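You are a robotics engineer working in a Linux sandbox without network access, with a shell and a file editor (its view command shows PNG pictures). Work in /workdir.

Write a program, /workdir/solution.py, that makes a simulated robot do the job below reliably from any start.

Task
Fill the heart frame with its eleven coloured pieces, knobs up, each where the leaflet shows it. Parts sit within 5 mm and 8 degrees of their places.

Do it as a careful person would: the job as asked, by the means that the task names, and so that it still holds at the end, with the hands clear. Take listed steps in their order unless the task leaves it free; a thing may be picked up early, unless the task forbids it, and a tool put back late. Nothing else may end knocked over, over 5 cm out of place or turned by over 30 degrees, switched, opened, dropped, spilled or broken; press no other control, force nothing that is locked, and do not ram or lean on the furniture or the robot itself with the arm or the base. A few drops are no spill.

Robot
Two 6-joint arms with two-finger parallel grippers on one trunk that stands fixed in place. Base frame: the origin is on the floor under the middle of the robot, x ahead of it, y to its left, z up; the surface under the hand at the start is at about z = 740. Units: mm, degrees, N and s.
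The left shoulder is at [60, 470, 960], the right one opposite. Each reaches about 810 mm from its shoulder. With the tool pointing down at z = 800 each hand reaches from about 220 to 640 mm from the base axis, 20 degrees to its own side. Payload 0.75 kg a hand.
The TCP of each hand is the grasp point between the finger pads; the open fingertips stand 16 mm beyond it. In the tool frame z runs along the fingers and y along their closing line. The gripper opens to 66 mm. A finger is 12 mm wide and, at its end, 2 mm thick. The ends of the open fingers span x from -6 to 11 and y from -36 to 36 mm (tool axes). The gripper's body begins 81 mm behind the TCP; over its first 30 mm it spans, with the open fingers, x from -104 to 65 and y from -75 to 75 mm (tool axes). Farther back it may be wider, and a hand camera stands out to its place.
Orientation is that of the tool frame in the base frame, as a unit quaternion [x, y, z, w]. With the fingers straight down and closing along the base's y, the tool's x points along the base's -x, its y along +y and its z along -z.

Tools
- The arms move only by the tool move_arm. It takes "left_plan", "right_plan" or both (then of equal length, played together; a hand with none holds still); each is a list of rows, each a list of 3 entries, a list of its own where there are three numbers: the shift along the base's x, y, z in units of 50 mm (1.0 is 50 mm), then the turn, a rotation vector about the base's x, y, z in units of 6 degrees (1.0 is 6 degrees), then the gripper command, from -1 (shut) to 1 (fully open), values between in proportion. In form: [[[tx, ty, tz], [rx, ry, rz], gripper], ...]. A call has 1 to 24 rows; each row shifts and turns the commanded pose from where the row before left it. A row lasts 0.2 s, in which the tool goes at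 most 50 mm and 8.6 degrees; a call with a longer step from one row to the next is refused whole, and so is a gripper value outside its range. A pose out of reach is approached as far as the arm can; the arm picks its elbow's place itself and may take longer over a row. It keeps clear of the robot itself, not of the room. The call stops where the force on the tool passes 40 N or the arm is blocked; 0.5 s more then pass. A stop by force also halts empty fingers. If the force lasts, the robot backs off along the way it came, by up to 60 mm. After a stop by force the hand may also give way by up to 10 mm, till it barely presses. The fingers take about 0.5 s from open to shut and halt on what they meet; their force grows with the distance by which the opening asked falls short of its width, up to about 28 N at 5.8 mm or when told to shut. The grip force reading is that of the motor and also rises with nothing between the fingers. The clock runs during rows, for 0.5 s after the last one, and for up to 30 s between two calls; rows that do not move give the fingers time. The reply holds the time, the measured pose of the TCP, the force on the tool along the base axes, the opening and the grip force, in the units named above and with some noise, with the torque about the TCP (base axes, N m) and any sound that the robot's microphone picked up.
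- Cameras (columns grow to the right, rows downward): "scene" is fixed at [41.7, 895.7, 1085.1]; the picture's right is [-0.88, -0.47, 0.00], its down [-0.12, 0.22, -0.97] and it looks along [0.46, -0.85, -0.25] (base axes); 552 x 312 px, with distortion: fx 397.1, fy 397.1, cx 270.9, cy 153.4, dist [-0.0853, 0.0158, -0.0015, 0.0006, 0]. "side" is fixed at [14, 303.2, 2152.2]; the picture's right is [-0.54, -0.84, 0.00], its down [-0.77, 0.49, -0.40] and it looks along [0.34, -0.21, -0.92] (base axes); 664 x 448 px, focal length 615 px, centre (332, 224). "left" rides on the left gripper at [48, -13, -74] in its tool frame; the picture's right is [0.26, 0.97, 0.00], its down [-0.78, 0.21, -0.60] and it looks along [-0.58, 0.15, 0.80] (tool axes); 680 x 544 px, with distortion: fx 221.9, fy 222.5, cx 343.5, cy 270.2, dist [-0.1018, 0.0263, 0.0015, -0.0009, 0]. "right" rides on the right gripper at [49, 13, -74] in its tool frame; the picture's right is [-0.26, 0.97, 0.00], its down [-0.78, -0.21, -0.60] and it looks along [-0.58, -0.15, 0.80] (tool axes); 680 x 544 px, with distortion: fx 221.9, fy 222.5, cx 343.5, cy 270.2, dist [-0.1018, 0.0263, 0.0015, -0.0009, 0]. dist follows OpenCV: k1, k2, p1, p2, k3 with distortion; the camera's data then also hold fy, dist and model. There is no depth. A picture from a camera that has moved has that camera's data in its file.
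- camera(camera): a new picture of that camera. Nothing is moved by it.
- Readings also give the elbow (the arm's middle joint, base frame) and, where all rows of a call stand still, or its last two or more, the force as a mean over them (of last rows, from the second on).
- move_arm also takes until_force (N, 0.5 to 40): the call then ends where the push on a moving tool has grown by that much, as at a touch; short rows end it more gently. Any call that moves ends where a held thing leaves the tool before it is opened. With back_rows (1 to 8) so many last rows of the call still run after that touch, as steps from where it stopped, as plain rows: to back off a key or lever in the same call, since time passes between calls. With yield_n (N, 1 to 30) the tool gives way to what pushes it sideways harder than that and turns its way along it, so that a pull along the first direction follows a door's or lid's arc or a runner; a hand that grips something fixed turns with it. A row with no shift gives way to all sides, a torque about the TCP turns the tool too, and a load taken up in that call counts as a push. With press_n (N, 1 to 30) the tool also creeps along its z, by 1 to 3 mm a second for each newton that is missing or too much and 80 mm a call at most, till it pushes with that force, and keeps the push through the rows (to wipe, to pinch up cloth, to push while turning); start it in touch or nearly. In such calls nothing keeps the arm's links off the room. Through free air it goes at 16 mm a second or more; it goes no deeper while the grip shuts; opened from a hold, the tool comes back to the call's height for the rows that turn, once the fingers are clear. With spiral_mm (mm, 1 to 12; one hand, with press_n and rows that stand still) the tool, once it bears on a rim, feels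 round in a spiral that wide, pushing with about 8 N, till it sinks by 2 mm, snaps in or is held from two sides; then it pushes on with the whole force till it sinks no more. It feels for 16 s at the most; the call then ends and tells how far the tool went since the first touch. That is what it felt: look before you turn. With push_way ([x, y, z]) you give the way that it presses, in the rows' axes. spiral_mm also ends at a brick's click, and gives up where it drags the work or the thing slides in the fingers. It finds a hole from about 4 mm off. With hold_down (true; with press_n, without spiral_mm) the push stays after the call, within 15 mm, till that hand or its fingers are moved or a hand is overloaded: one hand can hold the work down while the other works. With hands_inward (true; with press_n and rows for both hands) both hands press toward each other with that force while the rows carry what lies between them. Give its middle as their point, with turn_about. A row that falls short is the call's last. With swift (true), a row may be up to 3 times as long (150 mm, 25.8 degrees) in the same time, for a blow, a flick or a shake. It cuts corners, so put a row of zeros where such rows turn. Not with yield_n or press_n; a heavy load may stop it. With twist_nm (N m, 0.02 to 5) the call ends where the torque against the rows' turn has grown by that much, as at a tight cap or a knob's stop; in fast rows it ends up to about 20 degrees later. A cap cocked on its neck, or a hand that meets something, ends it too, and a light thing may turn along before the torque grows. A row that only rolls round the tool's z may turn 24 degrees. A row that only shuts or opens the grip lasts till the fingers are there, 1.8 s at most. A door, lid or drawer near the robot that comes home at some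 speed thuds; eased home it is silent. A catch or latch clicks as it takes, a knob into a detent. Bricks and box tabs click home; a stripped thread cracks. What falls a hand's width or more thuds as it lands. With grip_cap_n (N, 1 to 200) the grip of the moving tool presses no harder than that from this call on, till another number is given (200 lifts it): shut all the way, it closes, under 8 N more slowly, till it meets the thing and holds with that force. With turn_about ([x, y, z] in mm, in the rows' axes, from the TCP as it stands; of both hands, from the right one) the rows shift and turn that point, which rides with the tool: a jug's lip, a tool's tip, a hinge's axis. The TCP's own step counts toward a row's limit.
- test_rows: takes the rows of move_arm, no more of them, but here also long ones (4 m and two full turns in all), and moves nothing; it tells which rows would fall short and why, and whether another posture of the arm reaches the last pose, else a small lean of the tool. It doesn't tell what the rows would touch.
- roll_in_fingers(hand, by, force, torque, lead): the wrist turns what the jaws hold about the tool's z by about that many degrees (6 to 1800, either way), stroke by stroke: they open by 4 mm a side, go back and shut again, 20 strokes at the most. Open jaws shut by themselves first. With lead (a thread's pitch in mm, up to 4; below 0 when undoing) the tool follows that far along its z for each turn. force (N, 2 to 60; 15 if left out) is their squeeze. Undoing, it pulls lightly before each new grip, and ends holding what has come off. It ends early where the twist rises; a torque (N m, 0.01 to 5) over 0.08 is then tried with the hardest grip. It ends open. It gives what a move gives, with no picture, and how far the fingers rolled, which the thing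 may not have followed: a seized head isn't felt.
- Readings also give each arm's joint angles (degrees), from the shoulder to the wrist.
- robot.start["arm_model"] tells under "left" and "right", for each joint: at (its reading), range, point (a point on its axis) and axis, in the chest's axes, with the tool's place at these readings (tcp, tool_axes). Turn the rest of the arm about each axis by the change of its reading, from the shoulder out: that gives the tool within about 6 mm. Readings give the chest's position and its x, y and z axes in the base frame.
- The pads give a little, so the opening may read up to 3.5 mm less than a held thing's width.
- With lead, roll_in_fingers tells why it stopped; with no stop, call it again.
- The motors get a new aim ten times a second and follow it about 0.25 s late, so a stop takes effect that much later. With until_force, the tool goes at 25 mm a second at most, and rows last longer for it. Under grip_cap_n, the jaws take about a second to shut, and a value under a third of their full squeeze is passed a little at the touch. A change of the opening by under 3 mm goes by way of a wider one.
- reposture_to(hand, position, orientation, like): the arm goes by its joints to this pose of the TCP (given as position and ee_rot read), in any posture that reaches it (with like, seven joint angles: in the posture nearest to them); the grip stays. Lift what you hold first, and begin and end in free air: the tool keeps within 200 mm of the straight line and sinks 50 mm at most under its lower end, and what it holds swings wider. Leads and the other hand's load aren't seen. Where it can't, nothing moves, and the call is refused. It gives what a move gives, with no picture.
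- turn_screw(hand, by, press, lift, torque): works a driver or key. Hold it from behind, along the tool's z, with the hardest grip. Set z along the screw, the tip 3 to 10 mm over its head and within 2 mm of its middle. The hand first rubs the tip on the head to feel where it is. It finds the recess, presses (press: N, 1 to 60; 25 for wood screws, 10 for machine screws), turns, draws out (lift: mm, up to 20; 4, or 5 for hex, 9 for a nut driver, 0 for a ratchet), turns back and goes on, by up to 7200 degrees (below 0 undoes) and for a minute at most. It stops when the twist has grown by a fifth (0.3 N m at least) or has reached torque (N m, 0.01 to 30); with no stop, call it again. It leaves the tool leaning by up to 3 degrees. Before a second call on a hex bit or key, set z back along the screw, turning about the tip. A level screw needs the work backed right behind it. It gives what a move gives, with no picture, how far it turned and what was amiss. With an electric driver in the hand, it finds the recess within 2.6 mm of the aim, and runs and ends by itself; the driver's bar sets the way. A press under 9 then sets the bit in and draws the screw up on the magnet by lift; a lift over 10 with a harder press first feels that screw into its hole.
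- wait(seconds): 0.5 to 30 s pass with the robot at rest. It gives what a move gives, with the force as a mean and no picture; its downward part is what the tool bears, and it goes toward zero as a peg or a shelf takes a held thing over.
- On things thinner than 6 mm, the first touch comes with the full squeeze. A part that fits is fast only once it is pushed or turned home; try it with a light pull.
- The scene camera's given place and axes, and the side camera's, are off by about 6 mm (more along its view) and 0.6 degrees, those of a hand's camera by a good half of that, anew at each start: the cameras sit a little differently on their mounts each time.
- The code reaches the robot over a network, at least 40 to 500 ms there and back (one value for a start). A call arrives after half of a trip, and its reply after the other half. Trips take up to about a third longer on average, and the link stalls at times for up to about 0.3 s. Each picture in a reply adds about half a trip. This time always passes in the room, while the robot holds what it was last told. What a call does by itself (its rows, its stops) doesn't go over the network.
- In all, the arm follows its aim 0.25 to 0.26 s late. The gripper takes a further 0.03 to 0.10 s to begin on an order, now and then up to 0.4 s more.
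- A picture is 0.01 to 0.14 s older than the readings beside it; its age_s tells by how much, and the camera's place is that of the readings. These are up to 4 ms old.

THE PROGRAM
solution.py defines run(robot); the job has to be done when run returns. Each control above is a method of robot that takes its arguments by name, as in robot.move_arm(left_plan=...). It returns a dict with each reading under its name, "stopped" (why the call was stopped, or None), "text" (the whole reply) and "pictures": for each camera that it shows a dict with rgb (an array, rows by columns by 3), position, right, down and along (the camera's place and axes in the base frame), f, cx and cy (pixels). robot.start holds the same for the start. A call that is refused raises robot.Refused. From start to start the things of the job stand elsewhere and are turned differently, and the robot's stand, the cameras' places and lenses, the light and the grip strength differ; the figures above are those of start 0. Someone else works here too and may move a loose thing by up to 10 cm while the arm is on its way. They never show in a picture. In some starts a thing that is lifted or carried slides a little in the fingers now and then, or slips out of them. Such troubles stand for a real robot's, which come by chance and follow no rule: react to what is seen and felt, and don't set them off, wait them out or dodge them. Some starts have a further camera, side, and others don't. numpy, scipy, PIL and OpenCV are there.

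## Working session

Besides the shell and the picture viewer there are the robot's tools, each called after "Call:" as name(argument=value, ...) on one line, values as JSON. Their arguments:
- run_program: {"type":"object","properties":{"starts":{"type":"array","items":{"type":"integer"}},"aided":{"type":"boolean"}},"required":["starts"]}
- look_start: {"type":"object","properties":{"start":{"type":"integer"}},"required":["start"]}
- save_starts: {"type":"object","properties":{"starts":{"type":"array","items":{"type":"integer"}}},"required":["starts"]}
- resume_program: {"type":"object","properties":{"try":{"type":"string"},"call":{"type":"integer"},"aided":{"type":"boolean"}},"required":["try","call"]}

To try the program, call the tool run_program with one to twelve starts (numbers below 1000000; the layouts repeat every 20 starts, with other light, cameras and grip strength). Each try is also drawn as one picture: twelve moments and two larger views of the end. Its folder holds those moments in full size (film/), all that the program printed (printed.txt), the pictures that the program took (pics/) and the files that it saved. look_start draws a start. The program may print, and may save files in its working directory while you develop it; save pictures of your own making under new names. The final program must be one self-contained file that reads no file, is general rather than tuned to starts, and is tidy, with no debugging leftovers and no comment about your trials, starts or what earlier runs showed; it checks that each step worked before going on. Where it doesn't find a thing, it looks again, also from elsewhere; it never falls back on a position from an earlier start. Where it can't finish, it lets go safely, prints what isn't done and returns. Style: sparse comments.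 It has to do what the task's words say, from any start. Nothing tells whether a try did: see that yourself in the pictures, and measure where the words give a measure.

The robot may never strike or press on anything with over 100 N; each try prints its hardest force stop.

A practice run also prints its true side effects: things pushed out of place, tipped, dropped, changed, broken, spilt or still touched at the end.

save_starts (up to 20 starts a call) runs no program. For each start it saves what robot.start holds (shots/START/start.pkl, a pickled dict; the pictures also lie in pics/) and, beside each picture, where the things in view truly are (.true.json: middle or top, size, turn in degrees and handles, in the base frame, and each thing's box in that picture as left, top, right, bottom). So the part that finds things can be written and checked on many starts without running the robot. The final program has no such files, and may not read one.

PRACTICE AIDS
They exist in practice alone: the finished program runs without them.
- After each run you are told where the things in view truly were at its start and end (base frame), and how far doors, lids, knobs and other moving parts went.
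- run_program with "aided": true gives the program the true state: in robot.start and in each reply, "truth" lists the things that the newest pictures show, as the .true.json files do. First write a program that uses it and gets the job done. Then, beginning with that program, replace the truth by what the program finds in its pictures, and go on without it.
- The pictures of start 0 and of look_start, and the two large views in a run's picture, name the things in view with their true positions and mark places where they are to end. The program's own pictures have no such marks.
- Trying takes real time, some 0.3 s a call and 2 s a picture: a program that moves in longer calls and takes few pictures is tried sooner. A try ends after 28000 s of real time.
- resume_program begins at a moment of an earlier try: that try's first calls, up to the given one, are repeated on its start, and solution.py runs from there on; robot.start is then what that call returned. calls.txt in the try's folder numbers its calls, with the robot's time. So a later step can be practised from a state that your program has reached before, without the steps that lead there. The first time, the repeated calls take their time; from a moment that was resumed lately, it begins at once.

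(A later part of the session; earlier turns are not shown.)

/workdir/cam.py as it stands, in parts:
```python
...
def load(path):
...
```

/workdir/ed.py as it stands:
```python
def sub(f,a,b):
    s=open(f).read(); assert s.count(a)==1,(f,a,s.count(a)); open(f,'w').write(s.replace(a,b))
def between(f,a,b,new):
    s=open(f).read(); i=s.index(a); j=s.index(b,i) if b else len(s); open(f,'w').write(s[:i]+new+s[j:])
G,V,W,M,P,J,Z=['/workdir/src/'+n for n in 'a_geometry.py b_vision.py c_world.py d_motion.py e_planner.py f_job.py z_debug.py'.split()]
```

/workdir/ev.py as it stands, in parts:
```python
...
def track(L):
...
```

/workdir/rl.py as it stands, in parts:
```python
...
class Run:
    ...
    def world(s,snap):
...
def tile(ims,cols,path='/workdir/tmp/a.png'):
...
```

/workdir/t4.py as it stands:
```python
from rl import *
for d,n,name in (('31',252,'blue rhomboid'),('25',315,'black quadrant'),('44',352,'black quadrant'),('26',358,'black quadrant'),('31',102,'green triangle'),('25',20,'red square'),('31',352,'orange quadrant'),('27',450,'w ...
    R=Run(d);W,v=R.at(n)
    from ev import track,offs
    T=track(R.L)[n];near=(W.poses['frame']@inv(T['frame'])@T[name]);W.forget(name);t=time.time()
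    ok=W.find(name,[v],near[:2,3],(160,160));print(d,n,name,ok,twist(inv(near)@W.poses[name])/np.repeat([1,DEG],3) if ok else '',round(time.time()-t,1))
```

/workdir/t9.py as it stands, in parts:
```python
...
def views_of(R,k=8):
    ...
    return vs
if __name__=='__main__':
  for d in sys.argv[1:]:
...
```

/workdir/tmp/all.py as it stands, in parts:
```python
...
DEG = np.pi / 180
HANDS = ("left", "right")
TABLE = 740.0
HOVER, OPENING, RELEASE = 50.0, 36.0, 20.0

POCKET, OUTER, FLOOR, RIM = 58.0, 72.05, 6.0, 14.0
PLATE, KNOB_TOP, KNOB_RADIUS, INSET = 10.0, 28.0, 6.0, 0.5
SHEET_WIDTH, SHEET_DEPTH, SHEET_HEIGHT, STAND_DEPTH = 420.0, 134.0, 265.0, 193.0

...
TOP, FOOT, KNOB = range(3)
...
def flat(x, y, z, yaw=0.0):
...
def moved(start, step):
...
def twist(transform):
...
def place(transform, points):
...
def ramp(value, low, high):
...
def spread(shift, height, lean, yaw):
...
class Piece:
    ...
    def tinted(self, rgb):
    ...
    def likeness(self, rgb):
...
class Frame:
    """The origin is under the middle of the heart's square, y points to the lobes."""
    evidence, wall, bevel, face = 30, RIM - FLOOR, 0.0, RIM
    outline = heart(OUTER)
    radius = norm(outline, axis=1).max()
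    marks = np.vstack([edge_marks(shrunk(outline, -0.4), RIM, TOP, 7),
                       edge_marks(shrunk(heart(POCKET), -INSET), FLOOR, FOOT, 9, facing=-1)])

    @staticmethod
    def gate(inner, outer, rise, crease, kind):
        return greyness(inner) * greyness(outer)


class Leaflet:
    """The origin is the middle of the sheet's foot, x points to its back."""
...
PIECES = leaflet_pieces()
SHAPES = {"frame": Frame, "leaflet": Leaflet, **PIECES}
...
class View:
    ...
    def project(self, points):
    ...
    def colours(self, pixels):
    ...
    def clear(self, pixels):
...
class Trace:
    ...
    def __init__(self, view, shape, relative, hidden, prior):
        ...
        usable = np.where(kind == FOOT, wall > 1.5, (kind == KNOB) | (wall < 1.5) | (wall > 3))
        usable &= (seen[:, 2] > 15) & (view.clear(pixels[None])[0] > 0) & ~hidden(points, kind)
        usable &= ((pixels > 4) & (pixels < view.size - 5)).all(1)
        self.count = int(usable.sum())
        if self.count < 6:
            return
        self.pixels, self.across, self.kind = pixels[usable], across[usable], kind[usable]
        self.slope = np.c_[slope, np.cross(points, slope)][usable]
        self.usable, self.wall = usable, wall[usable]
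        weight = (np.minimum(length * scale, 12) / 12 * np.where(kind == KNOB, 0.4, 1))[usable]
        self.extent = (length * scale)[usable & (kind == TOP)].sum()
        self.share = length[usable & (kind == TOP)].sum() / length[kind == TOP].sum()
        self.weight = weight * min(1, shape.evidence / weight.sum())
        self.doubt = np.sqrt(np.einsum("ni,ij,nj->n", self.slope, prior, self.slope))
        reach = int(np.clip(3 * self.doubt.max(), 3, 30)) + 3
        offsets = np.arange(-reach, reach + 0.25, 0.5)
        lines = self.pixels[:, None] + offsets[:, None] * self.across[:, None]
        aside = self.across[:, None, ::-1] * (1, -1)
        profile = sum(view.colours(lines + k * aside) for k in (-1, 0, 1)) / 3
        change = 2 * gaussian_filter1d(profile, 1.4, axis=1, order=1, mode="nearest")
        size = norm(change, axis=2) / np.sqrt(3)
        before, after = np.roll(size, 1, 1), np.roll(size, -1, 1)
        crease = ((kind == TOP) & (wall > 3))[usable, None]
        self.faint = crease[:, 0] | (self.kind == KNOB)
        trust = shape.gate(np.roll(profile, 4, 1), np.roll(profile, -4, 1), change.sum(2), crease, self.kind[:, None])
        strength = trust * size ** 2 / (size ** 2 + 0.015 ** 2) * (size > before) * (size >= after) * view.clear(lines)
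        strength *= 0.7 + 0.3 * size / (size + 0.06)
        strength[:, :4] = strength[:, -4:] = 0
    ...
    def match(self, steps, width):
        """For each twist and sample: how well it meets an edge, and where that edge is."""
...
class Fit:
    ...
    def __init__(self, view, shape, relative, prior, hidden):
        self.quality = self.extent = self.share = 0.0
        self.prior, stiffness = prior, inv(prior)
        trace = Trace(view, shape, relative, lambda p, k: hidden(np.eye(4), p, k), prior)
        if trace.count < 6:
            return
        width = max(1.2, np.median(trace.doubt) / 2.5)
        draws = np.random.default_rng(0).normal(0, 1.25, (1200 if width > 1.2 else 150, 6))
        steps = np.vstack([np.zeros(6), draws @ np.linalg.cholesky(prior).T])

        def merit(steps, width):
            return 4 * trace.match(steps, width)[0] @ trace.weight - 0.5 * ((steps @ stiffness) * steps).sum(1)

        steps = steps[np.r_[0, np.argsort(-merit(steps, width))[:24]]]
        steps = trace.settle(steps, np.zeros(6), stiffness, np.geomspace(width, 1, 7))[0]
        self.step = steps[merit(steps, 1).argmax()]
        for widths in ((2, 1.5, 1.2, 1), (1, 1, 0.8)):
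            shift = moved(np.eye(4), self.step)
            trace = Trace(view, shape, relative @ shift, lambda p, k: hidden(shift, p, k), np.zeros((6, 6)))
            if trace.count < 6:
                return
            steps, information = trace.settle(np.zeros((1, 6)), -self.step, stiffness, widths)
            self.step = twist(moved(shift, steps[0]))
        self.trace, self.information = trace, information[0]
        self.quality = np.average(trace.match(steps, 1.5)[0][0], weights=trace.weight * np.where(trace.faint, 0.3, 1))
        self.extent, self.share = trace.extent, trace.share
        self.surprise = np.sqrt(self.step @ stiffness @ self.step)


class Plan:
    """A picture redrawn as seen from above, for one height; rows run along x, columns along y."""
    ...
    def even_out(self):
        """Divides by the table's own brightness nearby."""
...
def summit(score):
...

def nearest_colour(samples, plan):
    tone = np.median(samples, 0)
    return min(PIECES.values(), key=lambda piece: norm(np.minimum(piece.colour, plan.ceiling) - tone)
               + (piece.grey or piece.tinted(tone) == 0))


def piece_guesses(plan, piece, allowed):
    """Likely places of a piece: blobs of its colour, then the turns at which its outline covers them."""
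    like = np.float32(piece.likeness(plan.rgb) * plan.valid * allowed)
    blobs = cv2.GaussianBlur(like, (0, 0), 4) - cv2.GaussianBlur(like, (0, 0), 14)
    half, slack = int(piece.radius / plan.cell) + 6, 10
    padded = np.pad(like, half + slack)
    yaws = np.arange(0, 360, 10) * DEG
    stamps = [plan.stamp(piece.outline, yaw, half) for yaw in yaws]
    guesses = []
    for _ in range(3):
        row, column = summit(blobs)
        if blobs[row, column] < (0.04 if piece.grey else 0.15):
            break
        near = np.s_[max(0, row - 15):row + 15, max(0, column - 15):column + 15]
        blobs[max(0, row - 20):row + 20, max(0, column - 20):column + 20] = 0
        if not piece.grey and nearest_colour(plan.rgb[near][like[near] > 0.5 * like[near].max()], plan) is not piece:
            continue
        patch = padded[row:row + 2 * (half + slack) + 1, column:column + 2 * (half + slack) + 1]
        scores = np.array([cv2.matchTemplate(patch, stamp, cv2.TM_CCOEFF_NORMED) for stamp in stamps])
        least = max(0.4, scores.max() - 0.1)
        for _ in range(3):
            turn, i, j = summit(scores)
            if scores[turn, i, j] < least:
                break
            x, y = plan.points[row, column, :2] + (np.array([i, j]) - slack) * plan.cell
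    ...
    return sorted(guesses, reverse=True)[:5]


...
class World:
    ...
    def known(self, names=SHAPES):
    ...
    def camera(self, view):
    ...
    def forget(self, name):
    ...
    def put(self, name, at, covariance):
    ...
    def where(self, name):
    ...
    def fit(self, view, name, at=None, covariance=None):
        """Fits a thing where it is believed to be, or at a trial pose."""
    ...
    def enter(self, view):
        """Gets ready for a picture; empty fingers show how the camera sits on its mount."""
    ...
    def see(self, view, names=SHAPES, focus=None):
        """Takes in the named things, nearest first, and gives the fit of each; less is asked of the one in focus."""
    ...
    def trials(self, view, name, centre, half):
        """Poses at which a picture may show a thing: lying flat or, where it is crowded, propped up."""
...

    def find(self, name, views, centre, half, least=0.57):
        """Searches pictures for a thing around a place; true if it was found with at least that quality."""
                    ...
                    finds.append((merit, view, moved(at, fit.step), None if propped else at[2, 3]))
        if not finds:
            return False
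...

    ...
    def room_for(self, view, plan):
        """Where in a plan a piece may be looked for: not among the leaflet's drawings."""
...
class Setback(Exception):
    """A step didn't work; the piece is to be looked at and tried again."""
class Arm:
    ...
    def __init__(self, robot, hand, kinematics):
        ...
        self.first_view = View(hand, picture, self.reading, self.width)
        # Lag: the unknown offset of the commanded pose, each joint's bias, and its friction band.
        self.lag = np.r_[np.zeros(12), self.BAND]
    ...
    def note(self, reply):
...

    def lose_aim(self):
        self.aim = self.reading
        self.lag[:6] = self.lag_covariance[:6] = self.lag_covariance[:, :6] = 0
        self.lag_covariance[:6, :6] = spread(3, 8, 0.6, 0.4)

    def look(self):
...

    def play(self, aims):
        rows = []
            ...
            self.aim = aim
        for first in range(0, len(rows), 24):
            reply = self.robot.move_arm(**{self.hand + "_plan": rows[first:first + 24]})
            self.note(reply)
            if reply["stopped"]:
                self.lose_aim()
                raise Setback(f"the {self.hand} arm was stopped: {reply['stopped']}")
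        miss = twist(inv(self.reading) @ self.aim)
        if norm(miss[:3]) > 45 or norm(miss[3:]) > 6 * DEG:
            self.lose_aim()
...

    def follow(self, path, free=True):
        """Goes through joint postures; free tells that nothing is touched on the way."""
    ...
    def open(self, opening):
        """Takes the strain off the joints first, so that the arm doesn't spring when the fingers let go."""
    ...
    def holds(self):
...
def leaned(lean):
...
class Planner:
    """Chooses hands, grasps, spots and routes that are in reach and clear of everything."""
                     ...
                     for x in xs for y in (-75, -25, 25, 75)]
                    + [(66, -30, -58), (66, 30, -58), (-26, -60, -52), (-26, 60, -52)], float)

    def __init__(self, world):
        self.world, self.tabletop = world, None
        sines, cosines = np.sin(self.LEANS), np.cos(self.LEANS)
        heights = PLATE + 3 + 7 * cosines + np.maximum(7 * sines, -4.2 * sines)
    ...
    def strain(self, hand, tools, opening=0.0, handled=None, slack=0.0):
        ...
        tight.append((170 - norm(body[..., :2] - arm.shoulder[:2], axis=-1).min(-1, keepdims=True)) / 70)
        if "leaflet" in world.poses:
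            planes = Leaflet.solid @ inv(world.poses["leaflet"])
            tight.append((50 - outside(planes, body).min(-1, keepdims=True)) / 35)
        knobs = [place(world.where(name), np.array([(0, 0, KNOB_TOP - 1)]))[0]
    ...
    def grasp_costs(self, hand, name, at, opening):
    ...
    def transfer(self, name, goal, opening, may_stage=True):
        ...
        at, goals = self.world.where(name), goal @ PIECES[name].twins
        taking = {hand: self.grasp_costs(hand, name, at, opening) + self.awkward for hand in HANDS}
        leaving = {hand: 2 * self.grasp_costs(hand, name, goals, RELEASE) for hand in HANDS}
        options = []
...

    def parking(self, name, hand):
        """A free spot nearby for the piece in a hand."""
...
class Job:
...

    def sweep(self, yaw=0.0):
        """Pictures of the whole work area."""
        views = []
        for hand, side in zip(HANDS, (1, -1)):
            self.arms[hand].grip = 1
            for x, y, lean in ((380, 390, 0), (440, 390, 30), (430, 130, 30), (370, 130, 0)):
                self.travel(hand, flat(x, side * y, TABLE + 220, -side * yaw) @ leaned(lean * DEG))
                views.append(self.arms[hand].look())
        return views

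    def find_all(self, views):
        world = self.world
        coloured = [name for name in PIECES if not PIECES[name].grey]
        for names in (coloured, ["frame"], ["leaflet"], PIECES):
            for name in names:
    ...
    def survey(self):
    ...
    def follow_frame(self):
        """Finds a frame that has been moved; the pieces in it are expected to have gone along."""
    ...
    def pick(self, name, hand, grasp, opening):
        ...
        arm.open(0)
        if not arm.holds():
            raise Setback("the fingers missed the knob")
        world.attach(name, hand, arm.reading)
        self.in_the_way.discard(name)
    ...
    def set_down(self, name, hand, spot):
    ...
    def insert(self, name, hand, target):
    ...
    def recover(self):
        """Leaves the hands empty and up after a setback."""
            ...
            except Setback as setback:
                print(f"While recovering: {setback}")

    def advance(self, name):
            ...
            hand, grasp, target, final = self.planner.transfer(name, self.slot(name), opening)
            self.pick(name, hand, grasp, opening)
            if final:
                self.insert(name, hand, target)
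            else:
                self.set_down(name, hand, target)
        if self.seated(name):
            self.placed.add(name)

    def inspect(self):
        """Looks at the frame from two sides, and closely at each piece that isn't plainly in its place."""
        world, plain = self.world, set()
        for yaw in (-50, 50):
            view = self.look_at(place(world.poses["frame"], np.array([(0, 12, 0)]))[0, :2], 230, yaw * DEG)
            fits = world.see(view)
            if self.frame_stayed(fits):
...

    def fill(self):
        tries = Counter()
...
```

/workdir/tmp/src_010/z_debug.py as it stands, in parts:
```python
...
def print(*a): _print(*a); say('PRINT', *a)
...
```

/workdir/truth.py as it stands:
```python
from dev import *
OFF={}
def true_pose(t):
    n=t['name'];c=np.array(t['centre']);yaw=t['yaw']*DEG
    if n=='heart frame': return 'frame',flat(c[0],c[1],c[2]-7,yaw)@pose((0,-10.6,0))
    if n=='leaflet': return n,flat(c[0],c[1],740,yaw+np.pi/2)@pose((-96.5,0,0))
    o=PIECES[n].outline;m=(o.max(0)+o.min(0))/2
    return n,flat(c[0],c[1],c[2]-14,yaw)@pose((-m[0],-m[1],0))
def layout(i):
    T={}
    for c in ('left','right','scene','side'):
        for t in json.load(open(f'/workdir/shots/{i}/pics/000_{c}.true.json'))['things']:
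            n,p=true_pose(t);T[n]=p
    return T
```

```bash
cd /workdir && cat > tmp/pl.py <<'E'
import sys;sys.path.insert(0,'/workdir')
from t9 import *
R=Run(sys.argv[1]);vs=views_of(R);J=Job(type('r',(),{'start':R.L['start']}));W=J.world;J.find_all(vs);ims=[]
for v in vs:
    W.enter(v);p=Plan(W,v,750,*Job.AREA);p.even_out();like=PIECES['black quadrant'].likeness(p.rgb)*p.valid*W.room_for(v,p)
    im=(p.rgb*150*(.3+.7*p.valid[...,None])).clip(0,255).astype(np.uint8)[...,::-1].copy();im[...,2]=np.maximum(im[...,2],like*255)
    for s,x,y,yaw in piece_guesses(p,PIECES['black quadrant'],W.room_for(v,p)): cv2.circle(im,(int((y-p.y[0])/2),int((x-p.x[0])/2)),12,(0,255,0),1)
    ims.append(im[::-1,::-1])
tile(ims,2)
E
python3 tmp/pl.py 38
```

```text
(no output)
```

View /workdir/tmp/a.png

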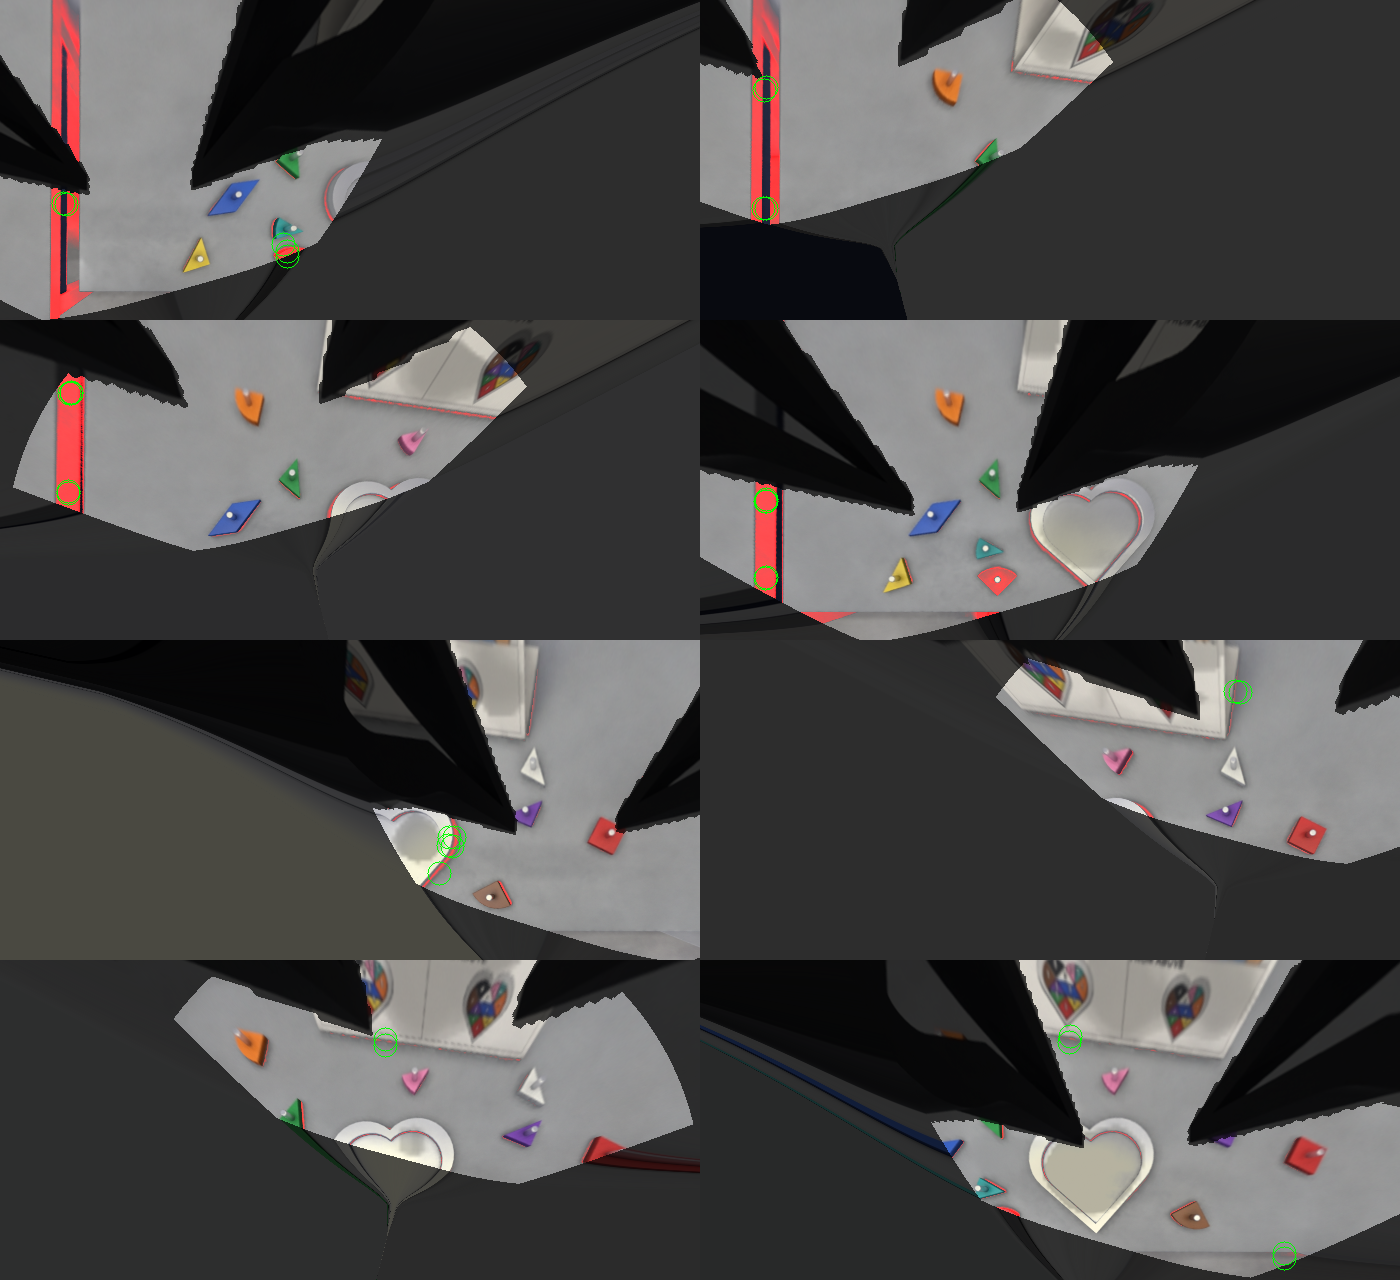

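```bash
cd /workdir && python3 - <<'E'
from ed import *
sub(V,'''    guesses = []
    for _ in range(3):
        row, column = summit(blobs)''','''    guesses = []
    for _ in range(10 if piece.grey else 4):
        row, column = summit(blobs)''')
E
cat > t10.py <<'E'
from t9 import *
from multiprocessing import Pool
def one(d):
    R=Run(d);vs=views_of(R);J=Job(type('r',(),{'start':R.L['start']}));W=J.world;T=track(R.L)[18];t0=time.time()
    J.find_all(vs);out=[f"{d} {time.time()-t0:.0f}s "+' '.join(n[:3]+(str(int(norm((W.poses[n]-T[n])[:2,3]))) if n in W.poses and n in T else '-') for n in SHAPES)];rows=[]
    for name in PIECES:
        keep=W.poses.get(name);W.forget(name);others=[W.where(o)[:3,3] for o in W.known(PIECES)]
        for v in vs:
            W.enter(v)
            for score,at,pr in W.trials(v,name,*Job.AREA):
                f=W.fit(v,name,at,spread(4,5,9,5) if pr else spread(4,.2,.2,5))
                if f.quality-.12*pr>.5 and f.share>.45 and all(norm(at[:3,3]-o)>12 for o in others) and name in T:
                    k=f.trace.match(np.zeros((1,6)),1.5)[0][0];kind=f.trace.kind
                    rows.append((d,name,v.n,norm((at-T[name])[:2,3])<25,score,f.quality-.12*pr,f.share,f.extent,k[kind==KNOB].mean() if (kind==KNOB).any() else -1,at[:2,3].round()))
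        if keep is not None: W.put(name,keep,spread(1,.1,.1,1))
    return out,rows
if __name__=='__main__':
    rows=[]
    for o,r in Pool(2).imap(one,list(range(21,40))+[44]): print(*o);rows+=r
    pickle.dump(rows,open('tmp/finds.pkl','wb'))
E
export OMP_NUM_THREADS=1 OPENBLAS_NUM_THREADS=1; time python3 t10.py
cat > tmp/fi.py <<'E'
import pickle,numpy as np
R=pickle.load(open('tmp/finds.pkl','rb'));best={}
for r in R:
    m=r[5]*min(1,r[6]/.8)*min(1,r[7]/100)+.3*r[4];k=r[0],r[1],bool(r[3])
    if k not in best or m>best[k][0]: best[k]=(m,r)
f=lambda m,r:f'{r[0]} {r[1][:5]} {r[2]} merit {m:.2f} score {r[4]:.2f} q {r[5]:.2f} sh {r[6]:.2f} ext {r[7]:.0f} knob {r[8]:.2f} {r[9]}'
print('weakest true');[print('  ',f(*v)) for v in sorted([v for k,v in best.items() if k[2]],key=lambda v:v[0])[:14]]
print('strongest false');[print('  ',f(*v)) for v in sorted([v for k,v in best.items() if not k[2]],key=lambda v:-v[0])[:22]]
E
python3 tmp/fi.py
```

```text
21 22s fra2 lea5 red2 gre2 yel1 pur2 blu0 whi3 bro4 ora1 bla1 tea3 pin2
22 23s fra2 lea4 red5 gre4 yel3 pur3 blu2 whi2 bro3 ora2 bla2 tea3 pin5
23 22s fra0 lea4 red2 gre1 yel1 pur2 blu1 whi4 bro1 ora2 bla0 tea1 pin2multiprocessing.pool.RemoteTraceback: 
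"""
Traceback (most recent call last):
  File "/workdir/t10.py", line 4, in one
    R=Run(d);vs=views_of(R);J=Job(type('r',(),{'start':R.L['start']}));W=J.world;T=track(R.L)[18];t0=time.time()
                                                                                   ~~~~~~~~~~^^^^
IndexError: list index out of range
"""

The above exception was the direct cause of the following exception:

Traceback (most recent call last):
  File "/workdir/t10.py", line 19, in <module>
    for o,r in Pool(2).imap(one,list(range(21,40))+[44]): print(*o);rows+=r
               ~~~~~~~~~~~~^^^^^^^^^^^^^^^^^^^^^^^^^^^^^
IndexError: list index out of range

real	1m22.072s
user	2m33.125s
sys	0m9.365s
Traceback (most recent call last):
  File "/workdir/tmp/fi.py", line 2, in <module>
    R=pickle.load(open('tmp/finds.pkl','rb'));best={}
                  ~~~~^^^^^^^^^^^^^^^^^^^^^^
FileNotFoundError: [Errno 2] No such file or directory: 'tmp/finds.pkl'
```

```bash
cd /workdir && sed -i 's/list(range(21,40))+\[44\]/list(range(25,40))+[44]/' t10.py; export OMP_NUM_THREADS=1 OPENBLAS_NUM_THREADS=1; time python3 t10.py; python3 tmp/fi.py
```

```text
25 24s fra6 lea0 red3 gre8 yel7 pur4 blu10 whi2 bro2 ora10 bla7 tea9 pin6
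26 22s fra6 lea9 red7 gre9 yel7 pur7 blu9 whi8 bro6 ora10 bla8 tea9 pin7
27 20s fra1 lea3 red0 gre2 yel1 pur1 blu2 whi4 bro1 ora2 bla1 tea1 pin2
28 21s fra1 lea7 red3 gre2 yel2 pur0 blu3 whi0 bro2 ora4 bla2 tea6 pin1
29 22s fra4 lea8 red5 gre2 yel3 pur5 blu1 whi6 bro4 ora2 bla3 tea2 pin5
30 21s fra3 lea3 red2 gre4 yel3 pur2 blu4 whi6 bro2 ora3 bla3 tea3 pin4
31 29s fra3 lea1 red3 gre7 yel5 pur4 blu7 whi3 bro2 ora6 bla6 tea6 pin5
32 27s fra1 lea3 red3 gre3 yel1 pur2 blu2 whi3 bro2 ora1 bla1 tea0 pin3
33 24s fra1 lea6 red3 gre1 yel1 pur2 blu2 whi0 bro0 ora2 bla1 tea0 pin3
34 26s fra6 lea3 red7 gre8 yel6 pur8 blu6 whi8 bro5 ora8 bla6 tea6 pin7
35 25s fra6 lea8 red6 gre6 yel4 pur6 blu5 whi4 bro6 ora5 bla6 tea5 pin7
36 24s fra5 lea11 red4 gre5 yel4 pur5 blu4 whi6 bro4 ora4 bla4 tea5 pin3
37 25s fra0 lea9 red2 gre1 yel1 pur1 blu1 whi0 bro1 ora2 bla1 tea3 pin0
38 25s fra3 lea2 red3 gre4 yel3 pur3 blu4 whi7 bro3 ora3 bla2 tea3 pin5
39 24s fra2 lea5 red3 gre4 yel2 pur3 blu3 whi2 bro0 ora4 bla3 tea3 pin2
44 23s fra1 lea9 red1 gre0 yel2 pur1 blu1 whi4 bro1 ora1 bla1 tea2 pin0
weakest true
   32 pink  16 merit 0.73 score 0.94 q 0.78 sh 0.54 ext 85 knob 0.89 [ 466. -298.]
   37 white 12 merit 0.87 score 0.88 q 0.83 sh 0.58 ext 112 knob 0.88 [ 342. -312.]
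   33 teal  9 merit 0.87 score 0.92 q 0.82 sh 0.65 ext 90 knob 0.90 [296. 228.]
   39 yello 3 merit 0.89 score 0.82 q 0.83 sh 0.62 ext 157 knob 0.84 [316. 208.]
   44 yello 9 merit 0.91 score 0.92 q 0.88 sh 0.62 ext 93 knob 0.91 [364. 284.]
   44 pink  14 merit 0.91 score 0.96 q 0.84 sh 0.86 ext 74 knob 0.76 [ 640. -356.]
   30 white 14 merit 0.94 score 0.85 q 0.69 sh 0.96 ext 103 knob 0.66 [ 548. -544.]
   37 yello 3 merit 0.97 score 0.90 q 0.84 sh 0.67 ext 147 knob 0.92 [320. 204.]
   28 teal  3 merit 0.97 score 0.93 q 0.82 sh 0.78 ext 87 knob 0.94 [390. 452.]
   44 white 14 merit 0.98 score 0.86 q 0.82 sh 0.71 ext 142 knob 0.78 [ 468. -280.]
   30 pink  14 merit 1.00 score 0.97 q 0.81 sh 0.82 ext 88 knob 0.84 [ 570. -308.]
   27 teal  9 merit 1.01 score 0.95 q 0.89 sh 0.82 ext 82 knob 0.89 [380. 422.]
   26 pink  14 merit 1.02 score 0.93 q 0.84 sh 0.87 ext 88 knob 0.73 [ 590. -284.]
   36 teal  9 merit 1.02 score 0.92 q 0.74 sh 0.86 ext 134 knob 0.75 [312. 196.]
strongest false
   29 brown 5 merit 1.08 score 0.64 q 0.89 sh 0.92 ext 99 knob 0.68 [662. 314.]
   25 brown 7 merit 1.06 score 0.62 q 0.90 sh 0.92 ext 98 knob 0.70 [570. 366.]
   36 brown 16 merit 1.05 score 0.59 q 0.87 sh 0.92 ext 105 knob 0.56 [688. 220.]
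   34 brown 7 merit 1.03 score 0.50 q 0.88 sh 0.94 ext 102 knob 0.59 [600. 234.]
   31 brown 5 merit 1.02 score 0.56 q 0.85 sh 0.90 ext 102 knob 0.69 [646. 216.]
   32 brown 5 merit 1.02 score 0.50 q 0.87 sh 0.89 ext 112 knob 0.90 [568. 314.]
   27 brown 16 merit 1.01 score 0.58 q 0.84 sh 0.90 ext 114 knob 0.58 [666. 320.]
   38 brown 16 merit 1.01 score 0.53 q 0.85 sh 0.90 ext 116 knob 0.67 [638. 190.]
   39 brown 7 merit 0.96 score 0.53 q 0.80 sh 0.92 ext 101 knob 0.59 [562. 348.]
   33 brown 9 merit 0.95 score 0.67 q 0.74 sh 0.89 ext 112 knob 0.91 [400. 305.]
   37 brown 5 merit 0.89 score 0.68 q 0.69 sh 1.00 ext 245 knob 0.92 [468. 329.]
   32 white 18 merit 0.87 score 0.86 q 0.61 sh 1.00 ext 188 knob 0.48 [ 324. -106.]
   36 white 18 merit 0.86 score 0.82 q 0.61 sh 1.00 ext 163 knob 0.27 [357. -77.]
   44 brown 7 merit 0.84 score 0.62 q 0.70 sh 0.90 ext 94 knob 0.55 [581. 341.]
   33 white 18 merit 0.84 score 0.73 q 0.62 sh 1.00 ext 175 knob 0.43 [357. -98.]
   26 white 18 merit 0.80 score 0.60 q 0.62 sh 1.00 ext 206 knob 0.30 [281. -26.]
   35 white 18 merit 0.80 score 0.65 q 0.60 sh 0.84 ext 123 knob 0.29 [424.   4.]
   38 white 18 merit 0.78 score 0.61 q 0.60 sh 1.00 ext 211 knob 0.34 [301. -91.]
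   37 black 16 merit 0.77 score 0.78 q 0.54 sh 0.79 ext 128 knob 0.03 [ 546. -646.]
   28 brown 7 merit 0.76 score 0.60 q 0.58 sh 0.88 ext 121 knob 0.48 [499. 375.]
   27 white 18 merit 0.76 score 0.70 q 0.59 sh 0.74 ext 121 knob 0.18 [359.  43.]
   28 black 16 merit 0.75 score 0.82 q 0.50 sh 0.86 ext 120 knob 0.03 [ 550. -650.]
real	5m45.576s
user	10m46.326s
sys	0m36.985s
```

```bash
cd /workdir && python3 - <<'E'
from ed import *
sub(V,'''        self.usable, self.wall = usable, wall[usable]
''','')
sub(V,'''        change = 2 * gaussian_filter1d(profile''','''        self.inside = profile[:, len(offsets) // 2 - 6]
        change = 2 * gaussian_filter1d(profile''')
sub(V,'''        self.trace, self.information = trace, information[0]
        self.quality = np.average(trace.match(steps, 1.5)[0][0], weights=trace.weight * np.where(trace.faint, 0.3, 1))
        self.extent, self.share = trace.extent, trace.share
''','''        matches, knob = trace.match(steps, 1.5)[0][0], trace.kind == KNOB
        self.quality = np.average(matches, weights=trace.weight * np.where(trace.faint, 0.3, 1))
        self.knob = matches[knob].mean() if knob.any() else 0.6
        self.face = trace.inside[trace.kind == TOP]
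        self.information, self.extent, self.share = information[0], trace.extent, trace.share
''')
sub(V,'''        self.quality = self.extent = self.share = 0.0
''','''        self.quality = self.extent = self.share = self.knob = 0.0
''')
E
cat > t11.py <<'E'
from rl import *
from multiprocessing import Pool
def one(d):
    R=Run(d);out=[]
    for n in list(R.sees)[::2]:
        W,v=R.at(n);held=list(W.holder);F=W.see(v)
        for a,f in F.items():
            if a in PIECES and f.good and f.share>.45: out.append((d,n,a,a in held,np.median(f.face,0),v.ceiling,f.knob,f.quality,f.extent))
    return out
if __name__=='__main__':
    pickle.dump(sum(Pool(2).map(one,list(range(25,40))+[44],1),[]),open('tmp/tones.pkl','wb'))
E
export OMP_NUM_THREADS=1 OPENBLAS_NUM_THREADS=1; time python3 t11.py
cat > tmp/to.py <<'E'
import sys;sys.path.insert(0,'/workdir')
from dev import *
import collections
O=pickle.load(open('tmp/tones.pkl','rb'))
def cls(tone,ceil,sc):
    return min([n for n in PIECES if not PIECES[n].grey],key=lambda n:norm(np.minimum(np.outer(sc,PIECES[n].colour),ceil)-tone,axis=1).min()+(PIECES[n].tinted(tone)==0))
for sc in ([1],[.8,.9,1,1.1,1.2],np.arange(.6,1.35,.1),np.arange(.5,1.5,.1)):
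    C=collections.Counter((o[2][:4],cls(o[4],o[5],sc)[:4]) for o in O if not PIECES[o[2]].grey and not o[3])
    print(np.round(sc,1),sum(C.values()),{k:v for k,v in C.items() if k[0]!=k[1]})
for n in PIECES:
    k=np.array([o[6] for o in O if o[2]==n and not o[3]]);print(n,len(k),np.percentile(k,[2,10,25,50]))
E
python3 tmp/to.py
```

```text
[1] 2087 {('red ', 'oran'): 24, ('yell', 'oran'): 23, ('oran', 'yell'): 16, ('oran', 'red '): 2, ('red ', 'brow'): 2, ('yell', 'brow'): 1, ('oran', 'brow'): 2}
[0.8 0.9 1.  1.1 1.2] 2087 {('red ', 'brow'): 4, ('oran', 'yell'): 5, ('yell', 'brow'): 1, ('oran', 'brow'): 2, ('yell', 'oran'): 1}
[0.6 0.7 0.8 0.9 1.  1.1 1.2 1.3] 2087 {('oran', 'brow'): 7, ('red ', 'brow'): 5, ('yell', 'brow'): 1, ('yell', 'oran'): 1, ('oran', 'yell'): 2}
[0.5 0.6 0.7 0.8 0.9 1.  1.1 1.2 1.3 1.4] 2087 {('oran', 'brow'): 16, ('red ', 'brow'): 7, ('yell', 'oran'): 2, ('yell', 'brow'): 1}
red square 286 [0.54 0.6  0.69 0.77]
green triangle 283 [0.49 0.6  0.71 0.79]
yellow triangle 254 [0.51 0.62 0.68 0.78]
purple triangle 269 [0.54 0.63 0.7  0.79]
blue rhomboid 247 [0.51 0.6  0.68 0.76]
white triangle 238 [0.49 0.59 0.66 0.77]
brown quadrant 235 [0.51 0.59 0.64 0.75]
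orange quadrant 181 [0.55 0.6  0.66 0.75]
black quadrant 242 [0.5  0.57 0.61 0.72]
teal wedge 145 [0.53 0.62 0.72 0.8 ]
pink wedge 187 [0.51 0.6  0.63 0.73]
real	1m28.503s
user	2m41.839s
sys	0m0.941s
```

```bash
cd /workdir && python3 - <<'E'
from ed import *
between(V,'def nearest_colour(','def piece_guesses(','''def has_colour(piece, samples, ceiling):
    """Whether no other coloured piece suits the samples better, in somewhat more or less light."""
    tone, light = np.median(samples, 0), np.linspace(0.8, 1.2, 5)
    misses = {other: norm(np.minimum(np.outer(light, other.colour), ceiling) - tone, axis=1).min() + (other.tinted(tone) == 0)
              for other in PIECES.values() if not other.grey}
    return piece.grey or min(misses, key=misses.get) is piece


''')
sub(V,'''        if not piece.grey and nearest_colour(plan.rgb[near][like[near] > 0.5 * like[near].max()], plan) is not piece:
''','''        if not has_colour(piece, plan.rgb[near][like[near] >= 0.5 * like[near].max()], plan.ceiling):
''')
between(W,'    def find(self, name, views','        if not finds:','''    def plausible(self, view, name, fit):
        """Whether a fit shows enough of the thing, in its own colour and not where another piece is."""
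        if fit.share < 0.45 or name not in PIECES:
            return fit.share >= 0.45
        at = moved(fit.pose, fit.step)
        return has_colour(PIECES[name], fit.face, view.ceiling) and all(
            norm((self.where(other) - at)[:3, 3]) > 12 for other in self.known(PIECES) if other != name)

    def find(self, name, views, centre, half, least=0.57):
        """Searches pictures for a thing around a place; true if it was found with at least that quality."""
        finds = []
        for view in views:
            self.enter(view)
            for score, at, propped in self.trials(view, name, centre, half):
                fit = self.fit(view, name, at, spread(4, 5, 9, 5) if propped else spread(4, 0.2, 0.2, 5))
                quality = fit.quality - 0.12 * propped - 0.3 * max(0, 0.7 - fit.knob) * (name in PIECES)
                if quality > least and self.plausible(view, name, fit):
                    merit = quality * min(1, fit.share / 0.8) * min(1, fit.extent / 100) + 0.3 * score
                    finds.append((merit, view, moved(at, fit.step), None if propped else at[2, 3]))
''')
# platform
sub(G,'''SHEET_WIDTH, SHEET_DEPTH''','''PLATFORM_FRONT, PLATFORM_TOP = 190.0, 820.0
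SHEET_WIDTH, SHEET_DEPTH''') if False else None
sub(G,'''TABLE = 740.0
''','''TABLE = 740.0
PLATFORM_FRONT, PLATFORM_TOP = 190.0, 820.0
''')
E
cat > tmp/plat2.py <<'E'
exec(open('/workdir/tmp/plat.py').read().split('for nm,P in')[0])
B0=Planner.BODY
extra=np.array([(x,y,z) for y in(-1,1) for x,y,z in ((0,35*y,16),(-12,48*y,-18),(20,60*y,-40))]+[(66,0,-58),(-26,0,-52)],float)
for nm,P in (('B',B0),('B+',np.vstack([B0,extra]))):
    for X,Z in ((190,820),(185,815),(190,830)):
        def d(T):
            p=place(T,P);return norm(np.stack([p[...,0]-X,p[...,2]-Z],-1).clip(0),axis=-1).min(-1)
        def c(T):
            p=place(T,P);return np.maximum(p[...,0]-X,p[...,2]-Z).min(-1)
        print(nm,X,Z,'cheb',np.percentile(c(bad),[0,10,50,90,100]).round(),c(S).round())
E
python3 tmp/plat2.py | tail -6
```

```text
Traceback (most recent call last):
  File "/workdir/tmp/plat2.py", line 1, in <module>
    exec(open('/workdir/tmp/plat.py').read().split('for nm,P in')[0])
    ~~~~^^^^^^^^^^^^^^^^^^^^^^^^^^^^^^^^^^^^^^^^^^^^^^^^^^^^^^^^^^^^^
  File "<string>", line 4, in <module>
FileNotFoundError: [Errno 2] No such file or directory: 'runs/012_start34/exp.pkl'
```

```bash
cd /workdir && sed -i 's/012_start34/012_exp/' tmp/plat.py && python3 tmp/plat2.py | tail -6; grep -n "PLATFORM\|has_colour\|plausible" src/*.py
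```

```text
B 190 820 cheb [-37. -17.  17.  52.  58.] -5.0
B 185 815 cheb [-32. -12.  22.  57.  63.] -0.0
B 190 830 cheb [-47. -25.   7.  42.  49.] -15.0
B+ 190 820 cheb [-37. -18. -12.   4.  17.] -5.0
B+ 185 815 cheb [-32. -13.  -7.   9.  22.] -0.0
B+ 190 830 cheb [-47. -25. -14.  -0.   7.] -15.0
src/a_geometry.py:16:PLATFORM_FRONT, PLATFORM_TOP = 190.0, 820.0
src/b_vision.py:196:def has_colour(piece, samples, ceiling):
src/b_vision.py:219:        if not has_colour(piece, plan.rgb[near][like[near] >= 0.5 * like[near].max()], plan.ceiling):
src/c_world.py:234:    def plausible(self, view, name, fit):
src/c_world.py:239:        return has_colour(PIECES[name], fit.face, view.ceiling) and all(
src/c_world.py:250:                if quality > least and self.plausible(view, name, fit):
```

```bash
cd /workdir && python3 - <<'E'
from ed import *
sub(P,'''(-26, -60, -52), (-26, 60, -52)], float)
''','''(-26, -60, -52), (-26, 60, -52)], float)
    TIPS = np.array([(x, side * y, z) for x, y, z in ((0, 35, 16), (-12, 48, -18), (20, 60, -40)) for side in (1, -1)])
''')
sub(P,'''        if "leaflet" in world.poses:
            planes = Leaflet.solid @ inv(world.poses["leaflet"])
            tight.append((50 -''','''        beyond = np.concatenate([body, place(tools, self.TIPS)], -2)[..., ::2] - (PLATFORM_FRONT, PLATFORM_TOP)
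        tight.append((45 - beyond.max(-1).min(-1, keepdims=True)) / 25)
        if "leaflet" in world.poses:
            planes = Leaflet.solid @ inv(world.poses["leaflet"])
            tight.append((50 -''')
sub(P,'''        self.world, self.tabletop = world, None
''','''        self.world, self.tabletop, self.misgivings = world, None, Counter()
''')
sub(P,'''        taking = {hand: self.grasp_costs(hand, name, at, opening) + self.awkward for hand in HANDS}
''','''        taking = {hand: self.grasp_costs(hand, name, at, opening) + self.awkward + self.misgivings[name, hand]
                  for hand in HANDS}
''')
sub(P,'''    def parking(self, name, hand):''','''    def distrust(self, name, hand, grasp):
        """Makes grasps like one that went wrong less likely to be chosen again."""
        cosines = (np.trace(self.grasps[..., :3, :3] @ grasp[:3, :3].T, axis1=-2, axis2=-1) - 1) / 2
        self.misgivings[name, hand] += 3 * ramp(cosines, np.cos(40 * DEG), 1)

    def parking(self, name, hand):''')
between(M,'        # Lag: the unknown','    @staticmethod\n    def camera_pose','''        self.forget_lag()

''')
sub(M,'''    def lose_aim(self):
        self.aim = self.reading
        self.lag[:6] = self.lag_covariance[:6] = self.lag_covariance[:, :6] = 0
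        self.lag_covariance[:6, :6] = spread(3, 8, 0.6, 0.4)
''','''    def forget_lag(self):
        """The lag is the unknown offset of the commanded pose, each joint's bias, and its friction band."""
        self.aim, self.lag = self.reading, np.r_[np.zeros(12), self.BAND]
        joints = np.r_[np.full(6, 0.2 * DEG), 0.25 * self.BAND]
        self.lag_covariance = block_diag(spread(3, 8, 0.6, 0.4), np.diag(joints ** 2))
''')
between(M,'        for first in range(0, len(rows), 24):','    def follow(','''        for first in range(0, len(rows), 24):
            self.send(rows[first:first + 24])
        miss = twist(inv(self.reading) @ self.aim)
        if norm(miss[:3]) > 45 or norm(miss[3:]) > 6 * DEG:
            self.forget_lag()
            raise Setback(f"the {self.hand} arm didn't get there")

''')
sub(M,'''    def play(self, aims):''','''    def send(self, rows):
        plan = self.hand + "_plan"
        reply = self.robot.move_arm(**{plan: rows})
        trouble = reply["stopped"]
        if not trouble and "out of reach" in reply["text"]:
            trouble = "out of reach"
            reply = self.robot.move_arm(**{plan: [[[0, 0, 0.3], [0, 0, 0], float(self.grip)]]})
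        self.note(reply)
        if trouble:
            self.forget_lag()
            raise Setback(f"the {self.hand} arm was stopped ({trouble})")

    def play(self, aims):''')
sub(J,'''            self.pick(name, hand, grasp, opening)
            if final:
                self.insert(name, hand, target)
            else:
                self.set_down(name, hand, target)
''','''            try:
                self.pick(name, hand, grasp, opening)
                (self.insert if final else self.set_down)(name, hand, target)
            except Setback:
                self.planner.distrust(name, hand, grasp)
                raise
''')
sub(J,'''        if not arm.holds():
            raise Setback("the fingers missed the knob")''','''        if not arm.holds():
            world.forget(name)
            raise Setback("the fingers missed the knob")''')
E
grep -n "lose_aim" src/*; export OMP_NUM_THREADS=1 OPENBLAS_NUM_THREADS=1; time python3 t2.py; python3 t4.py
```

```text
0   r20 l5 l10 r25 l10 r20 r30>l0 l25 l10 l0>l30 r15 2
1 L r25 l0 l-5 r-25 l-5 r10 r-30 l-25>l0 l20 l-10 r0 2
2   r0 l10 l30 r20 l0>r15 r-20 r0>l-20 l0>r0 l30 l0>r-15 r15 3
3   r-5 l15 l0>r5 r20 l0>r20 r-25 r30 l30>r-5 l35 l0>r-15 r-20 4
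4   r15 l20 l10 r30>l0 l-15 r30 r0>l15 l15>r-15 l10 l-30 r25 4
5 L r0 l0 l-15 r-25 l-15 r-20 r30 l30 l10 l-15>r-15 r15 1
6 L r0 l0 r25 r-5 l15 r0 r-20 l-15>r-15 l10 l-15>r-20 r0 2
7   r15 l0 l10 r0>l25 l10 r30 r0>l20 l20>r-15 l10 l30 r-5>l25 3
8   r25 l25 l-10 r-10 l5 r-10 r-5 l0 l-15 l0 r10 0
9 L r5 l-15 l-5>r0 r20 l30 r-20 r30 l-25>r0 l30 l0>r-10 r-15 4
10   r10 l25>r-15 r30 r-25 l-5>r5 r15 r30 l15>r-5 l0>r30 l0>r10 r15 4
11 L r0 l-5>l35 l0>r-10 r0 l0>r25 r-5 r0 l-25>r20 l15 l30 r15 4
12 L r0 l20 r25 r-10 l0>l35 r0 r-10 l0>r0 l0>r5 l0>r0 r0 3
13 L r15 l20 r30 r-5 l0>r0 r5 r15 l0>r0 l30 l-5>r-5 r-10 3
14 L r5 l10 l5>r-25 r0 l-25 r-25 r-15 l15>r20 l15 l-5>r-15 r0 3
15   r-5 l-25>r25 l-20 r0 l25 r-5 r0 l-25 l-20>r25 r20 r-5 2
16 L r0 l-20 r25 r-10 l0>r-10 r-10 r20 l30>r0 l30 l0>r-5 r-15 3
17 L r0 l0 l10 r20 l15 r-20 r30 l30 l10 l-5>l30 r-15 2
18 L r0 l15 l0>l30 r0 l30 r-5 r-10 l25>r30 r-20 r30 r20 4
19 L r-5 l-20 l0>r0 r-25 l30 r-25 r0>l15 l0>r-5 l30 l-5>r15 r20 4
31 252 blue rhomboid True [-0.98  0.98  0.14  0.05  0.04 -0.07] 0.4
25 315 black quadrant True [ 1.9   1.52  0.39  0.04  0.01 -0.69] 0.3
44 352 black quadrant True [-1.28 -0.42  3.55 -0.12  3.27 -0.2 ] 0.4
26 358 black quadrant True [-2.11  0.67  8.71 -4.83  2.02  0.17] 0.4
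31 102 green triangle True [ 1.97 -1.2   0.33 -2.47 -0.7  -0.79] 0.3
25 20 red square True [  2.12  -2.29   0.01   0.    -0.   179.56] 0.2
31 352 orange quadrant True [-0.36 -0.44  0.04  0.    0.04 -0.59] 0.4
27 450 white triangle True [ 0.1  -0.32  0.22  0.04 -0.06  0.75] 0.5
27 448 white triangle False  0.4
real	0m59.087s
user	0m58.834s
sys	0m0.188s
```

```bash
cd /workdir && python3 - <<'E'
from ed import *
sub(M,'''    def send(self, rows):
        plan = self.hand + "_plan"
        reply = self.robot.move_arm(**{plan: rows})
        trouble = reply["stopped"]
        if not trouble and "out of reach" in reply["text"]:
            trouble = "out of reach"
            reply = self.robot.move_arm(**{plan: [[[0, 0, 0.3], [0, 0, 0], float(self.grip)]]})
        self.note(reply)
        if trouble:
''','''    def send(self, rows):
        plan = self.hand + "_plan"
        try:
            reply = self.robot.move_arm(**{plan: rows})
            trouble = reply["stopped"]
            if not trouble and "out of reach" in reply["text"]:
                trouble = "out of reach"
                reply = self.robot.move_arm(**{plan: [[[0, 0, 0.3], [0, 0, 0], float(self.grip)]]})
            self.note(reply)
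        except self.robot.Refused as refusal:
            trouble = f"refused: {refusal}"
        if trouble:
''')
between(J,'    def sweep(self','    def find_all(','''    def sweep(self, yaw=0.0):
        """Pictures of the whole work area."""
        views = []
        for hand, side in zip(HANDS, (1, -1)):
            self.arms[hand].grip = 1
            for x, y, lean in ((380, 390, 0), (440, 390, 30), (430, 130, 30), (370, 130, 0)):
                tool = flat(x, side * y, TABLE + 220, -side * yaw) @ leaned(lean * DEG)
                if self.attempt("looking around", self.travel, hand, tool):
                    views.append(self.arms[hand].look())
        if not views:
            raise Setback("the cameras can't be brought over the table")
        return views

''')
between(J,'    def fill(self):',None,'''    def attempt(self, subject, step, *arguments):
        try:
            step(*arguments)
            return True
        except Setback as setback:
            print(f"{subject}: {setback}")
            self.recover()
            return False

    def work(self):
        self.survey()
        for _ in range(3):
            tries = Counter()
            while due := [name for name in PIECES if name not in self.placed and tries[name] < 8]:
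                tries[due[0]] += 1
                self.attempt(due[0], self.advance, due[0])
            if self.attempt("final check", self.inspect) and len(self.placed) == len(PIECES):
                return

    def finish(self):
        self.recover()
        for hand in HANDS:
            self.attempt("parking", self.park, hand)
        missing = [name for name in PIECES if name not in self.placed]
        print("Not in place: " + ", ".join(missing) if missing else "All eleven pieces are in place.")


def run(robot):
    job = Job(robot)
    try:
        job.work()
    except (Setback, robot.Refused, np.linalg.LinAlgError) as trouble:
        print(f"Stopped early: {trouble}")
    finally:
        job.finish()
''')
sub(J,'''        world, plain = self.world, set()
''','''        world, plain = self.world, set()
        if "frame" not in world.poses:
            self.follow_frame()
''')
sub(J,'print(f"While recovering: {setback}")','print(f"recovering: {setback}")')
E
python3 - <<'E'
import sys;sys.path.insert(0,'/workdir')
from rl import *
R=Run(36);ims=[]
# leaflet of layout 16, rectified from the survey pictures
from t9 import views_of
vs=views_of(R);J=Job(type('r',(),{'start':R.L['start']}));W=J.world;J.find_all(vs)
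c=place(W.poses['leaflet'],Leaflet.corners)
u,v=np.meshgrid(np.linspace(0,1,700),np.linspace(0,1,495))
P=c[2]+u[...,None]*(c[3]-c[2])+v[...,None]*(c[1]-c[2])
for vw in vs:
    W.enter(vw);px=vw.project(place(inv(W.camera(vw)),P));f=vw.clear(px)
    ims.append((f.mean(),(vw.colours(px)*150*(.3+.7*f[...,None])).clip(0,255).astype(np.uint8)[...,::-1]))
tile([i for _,i in sorted(ims,key=lambda a:-a[0])[:2]],2)
E
```

```text
(no output)
```

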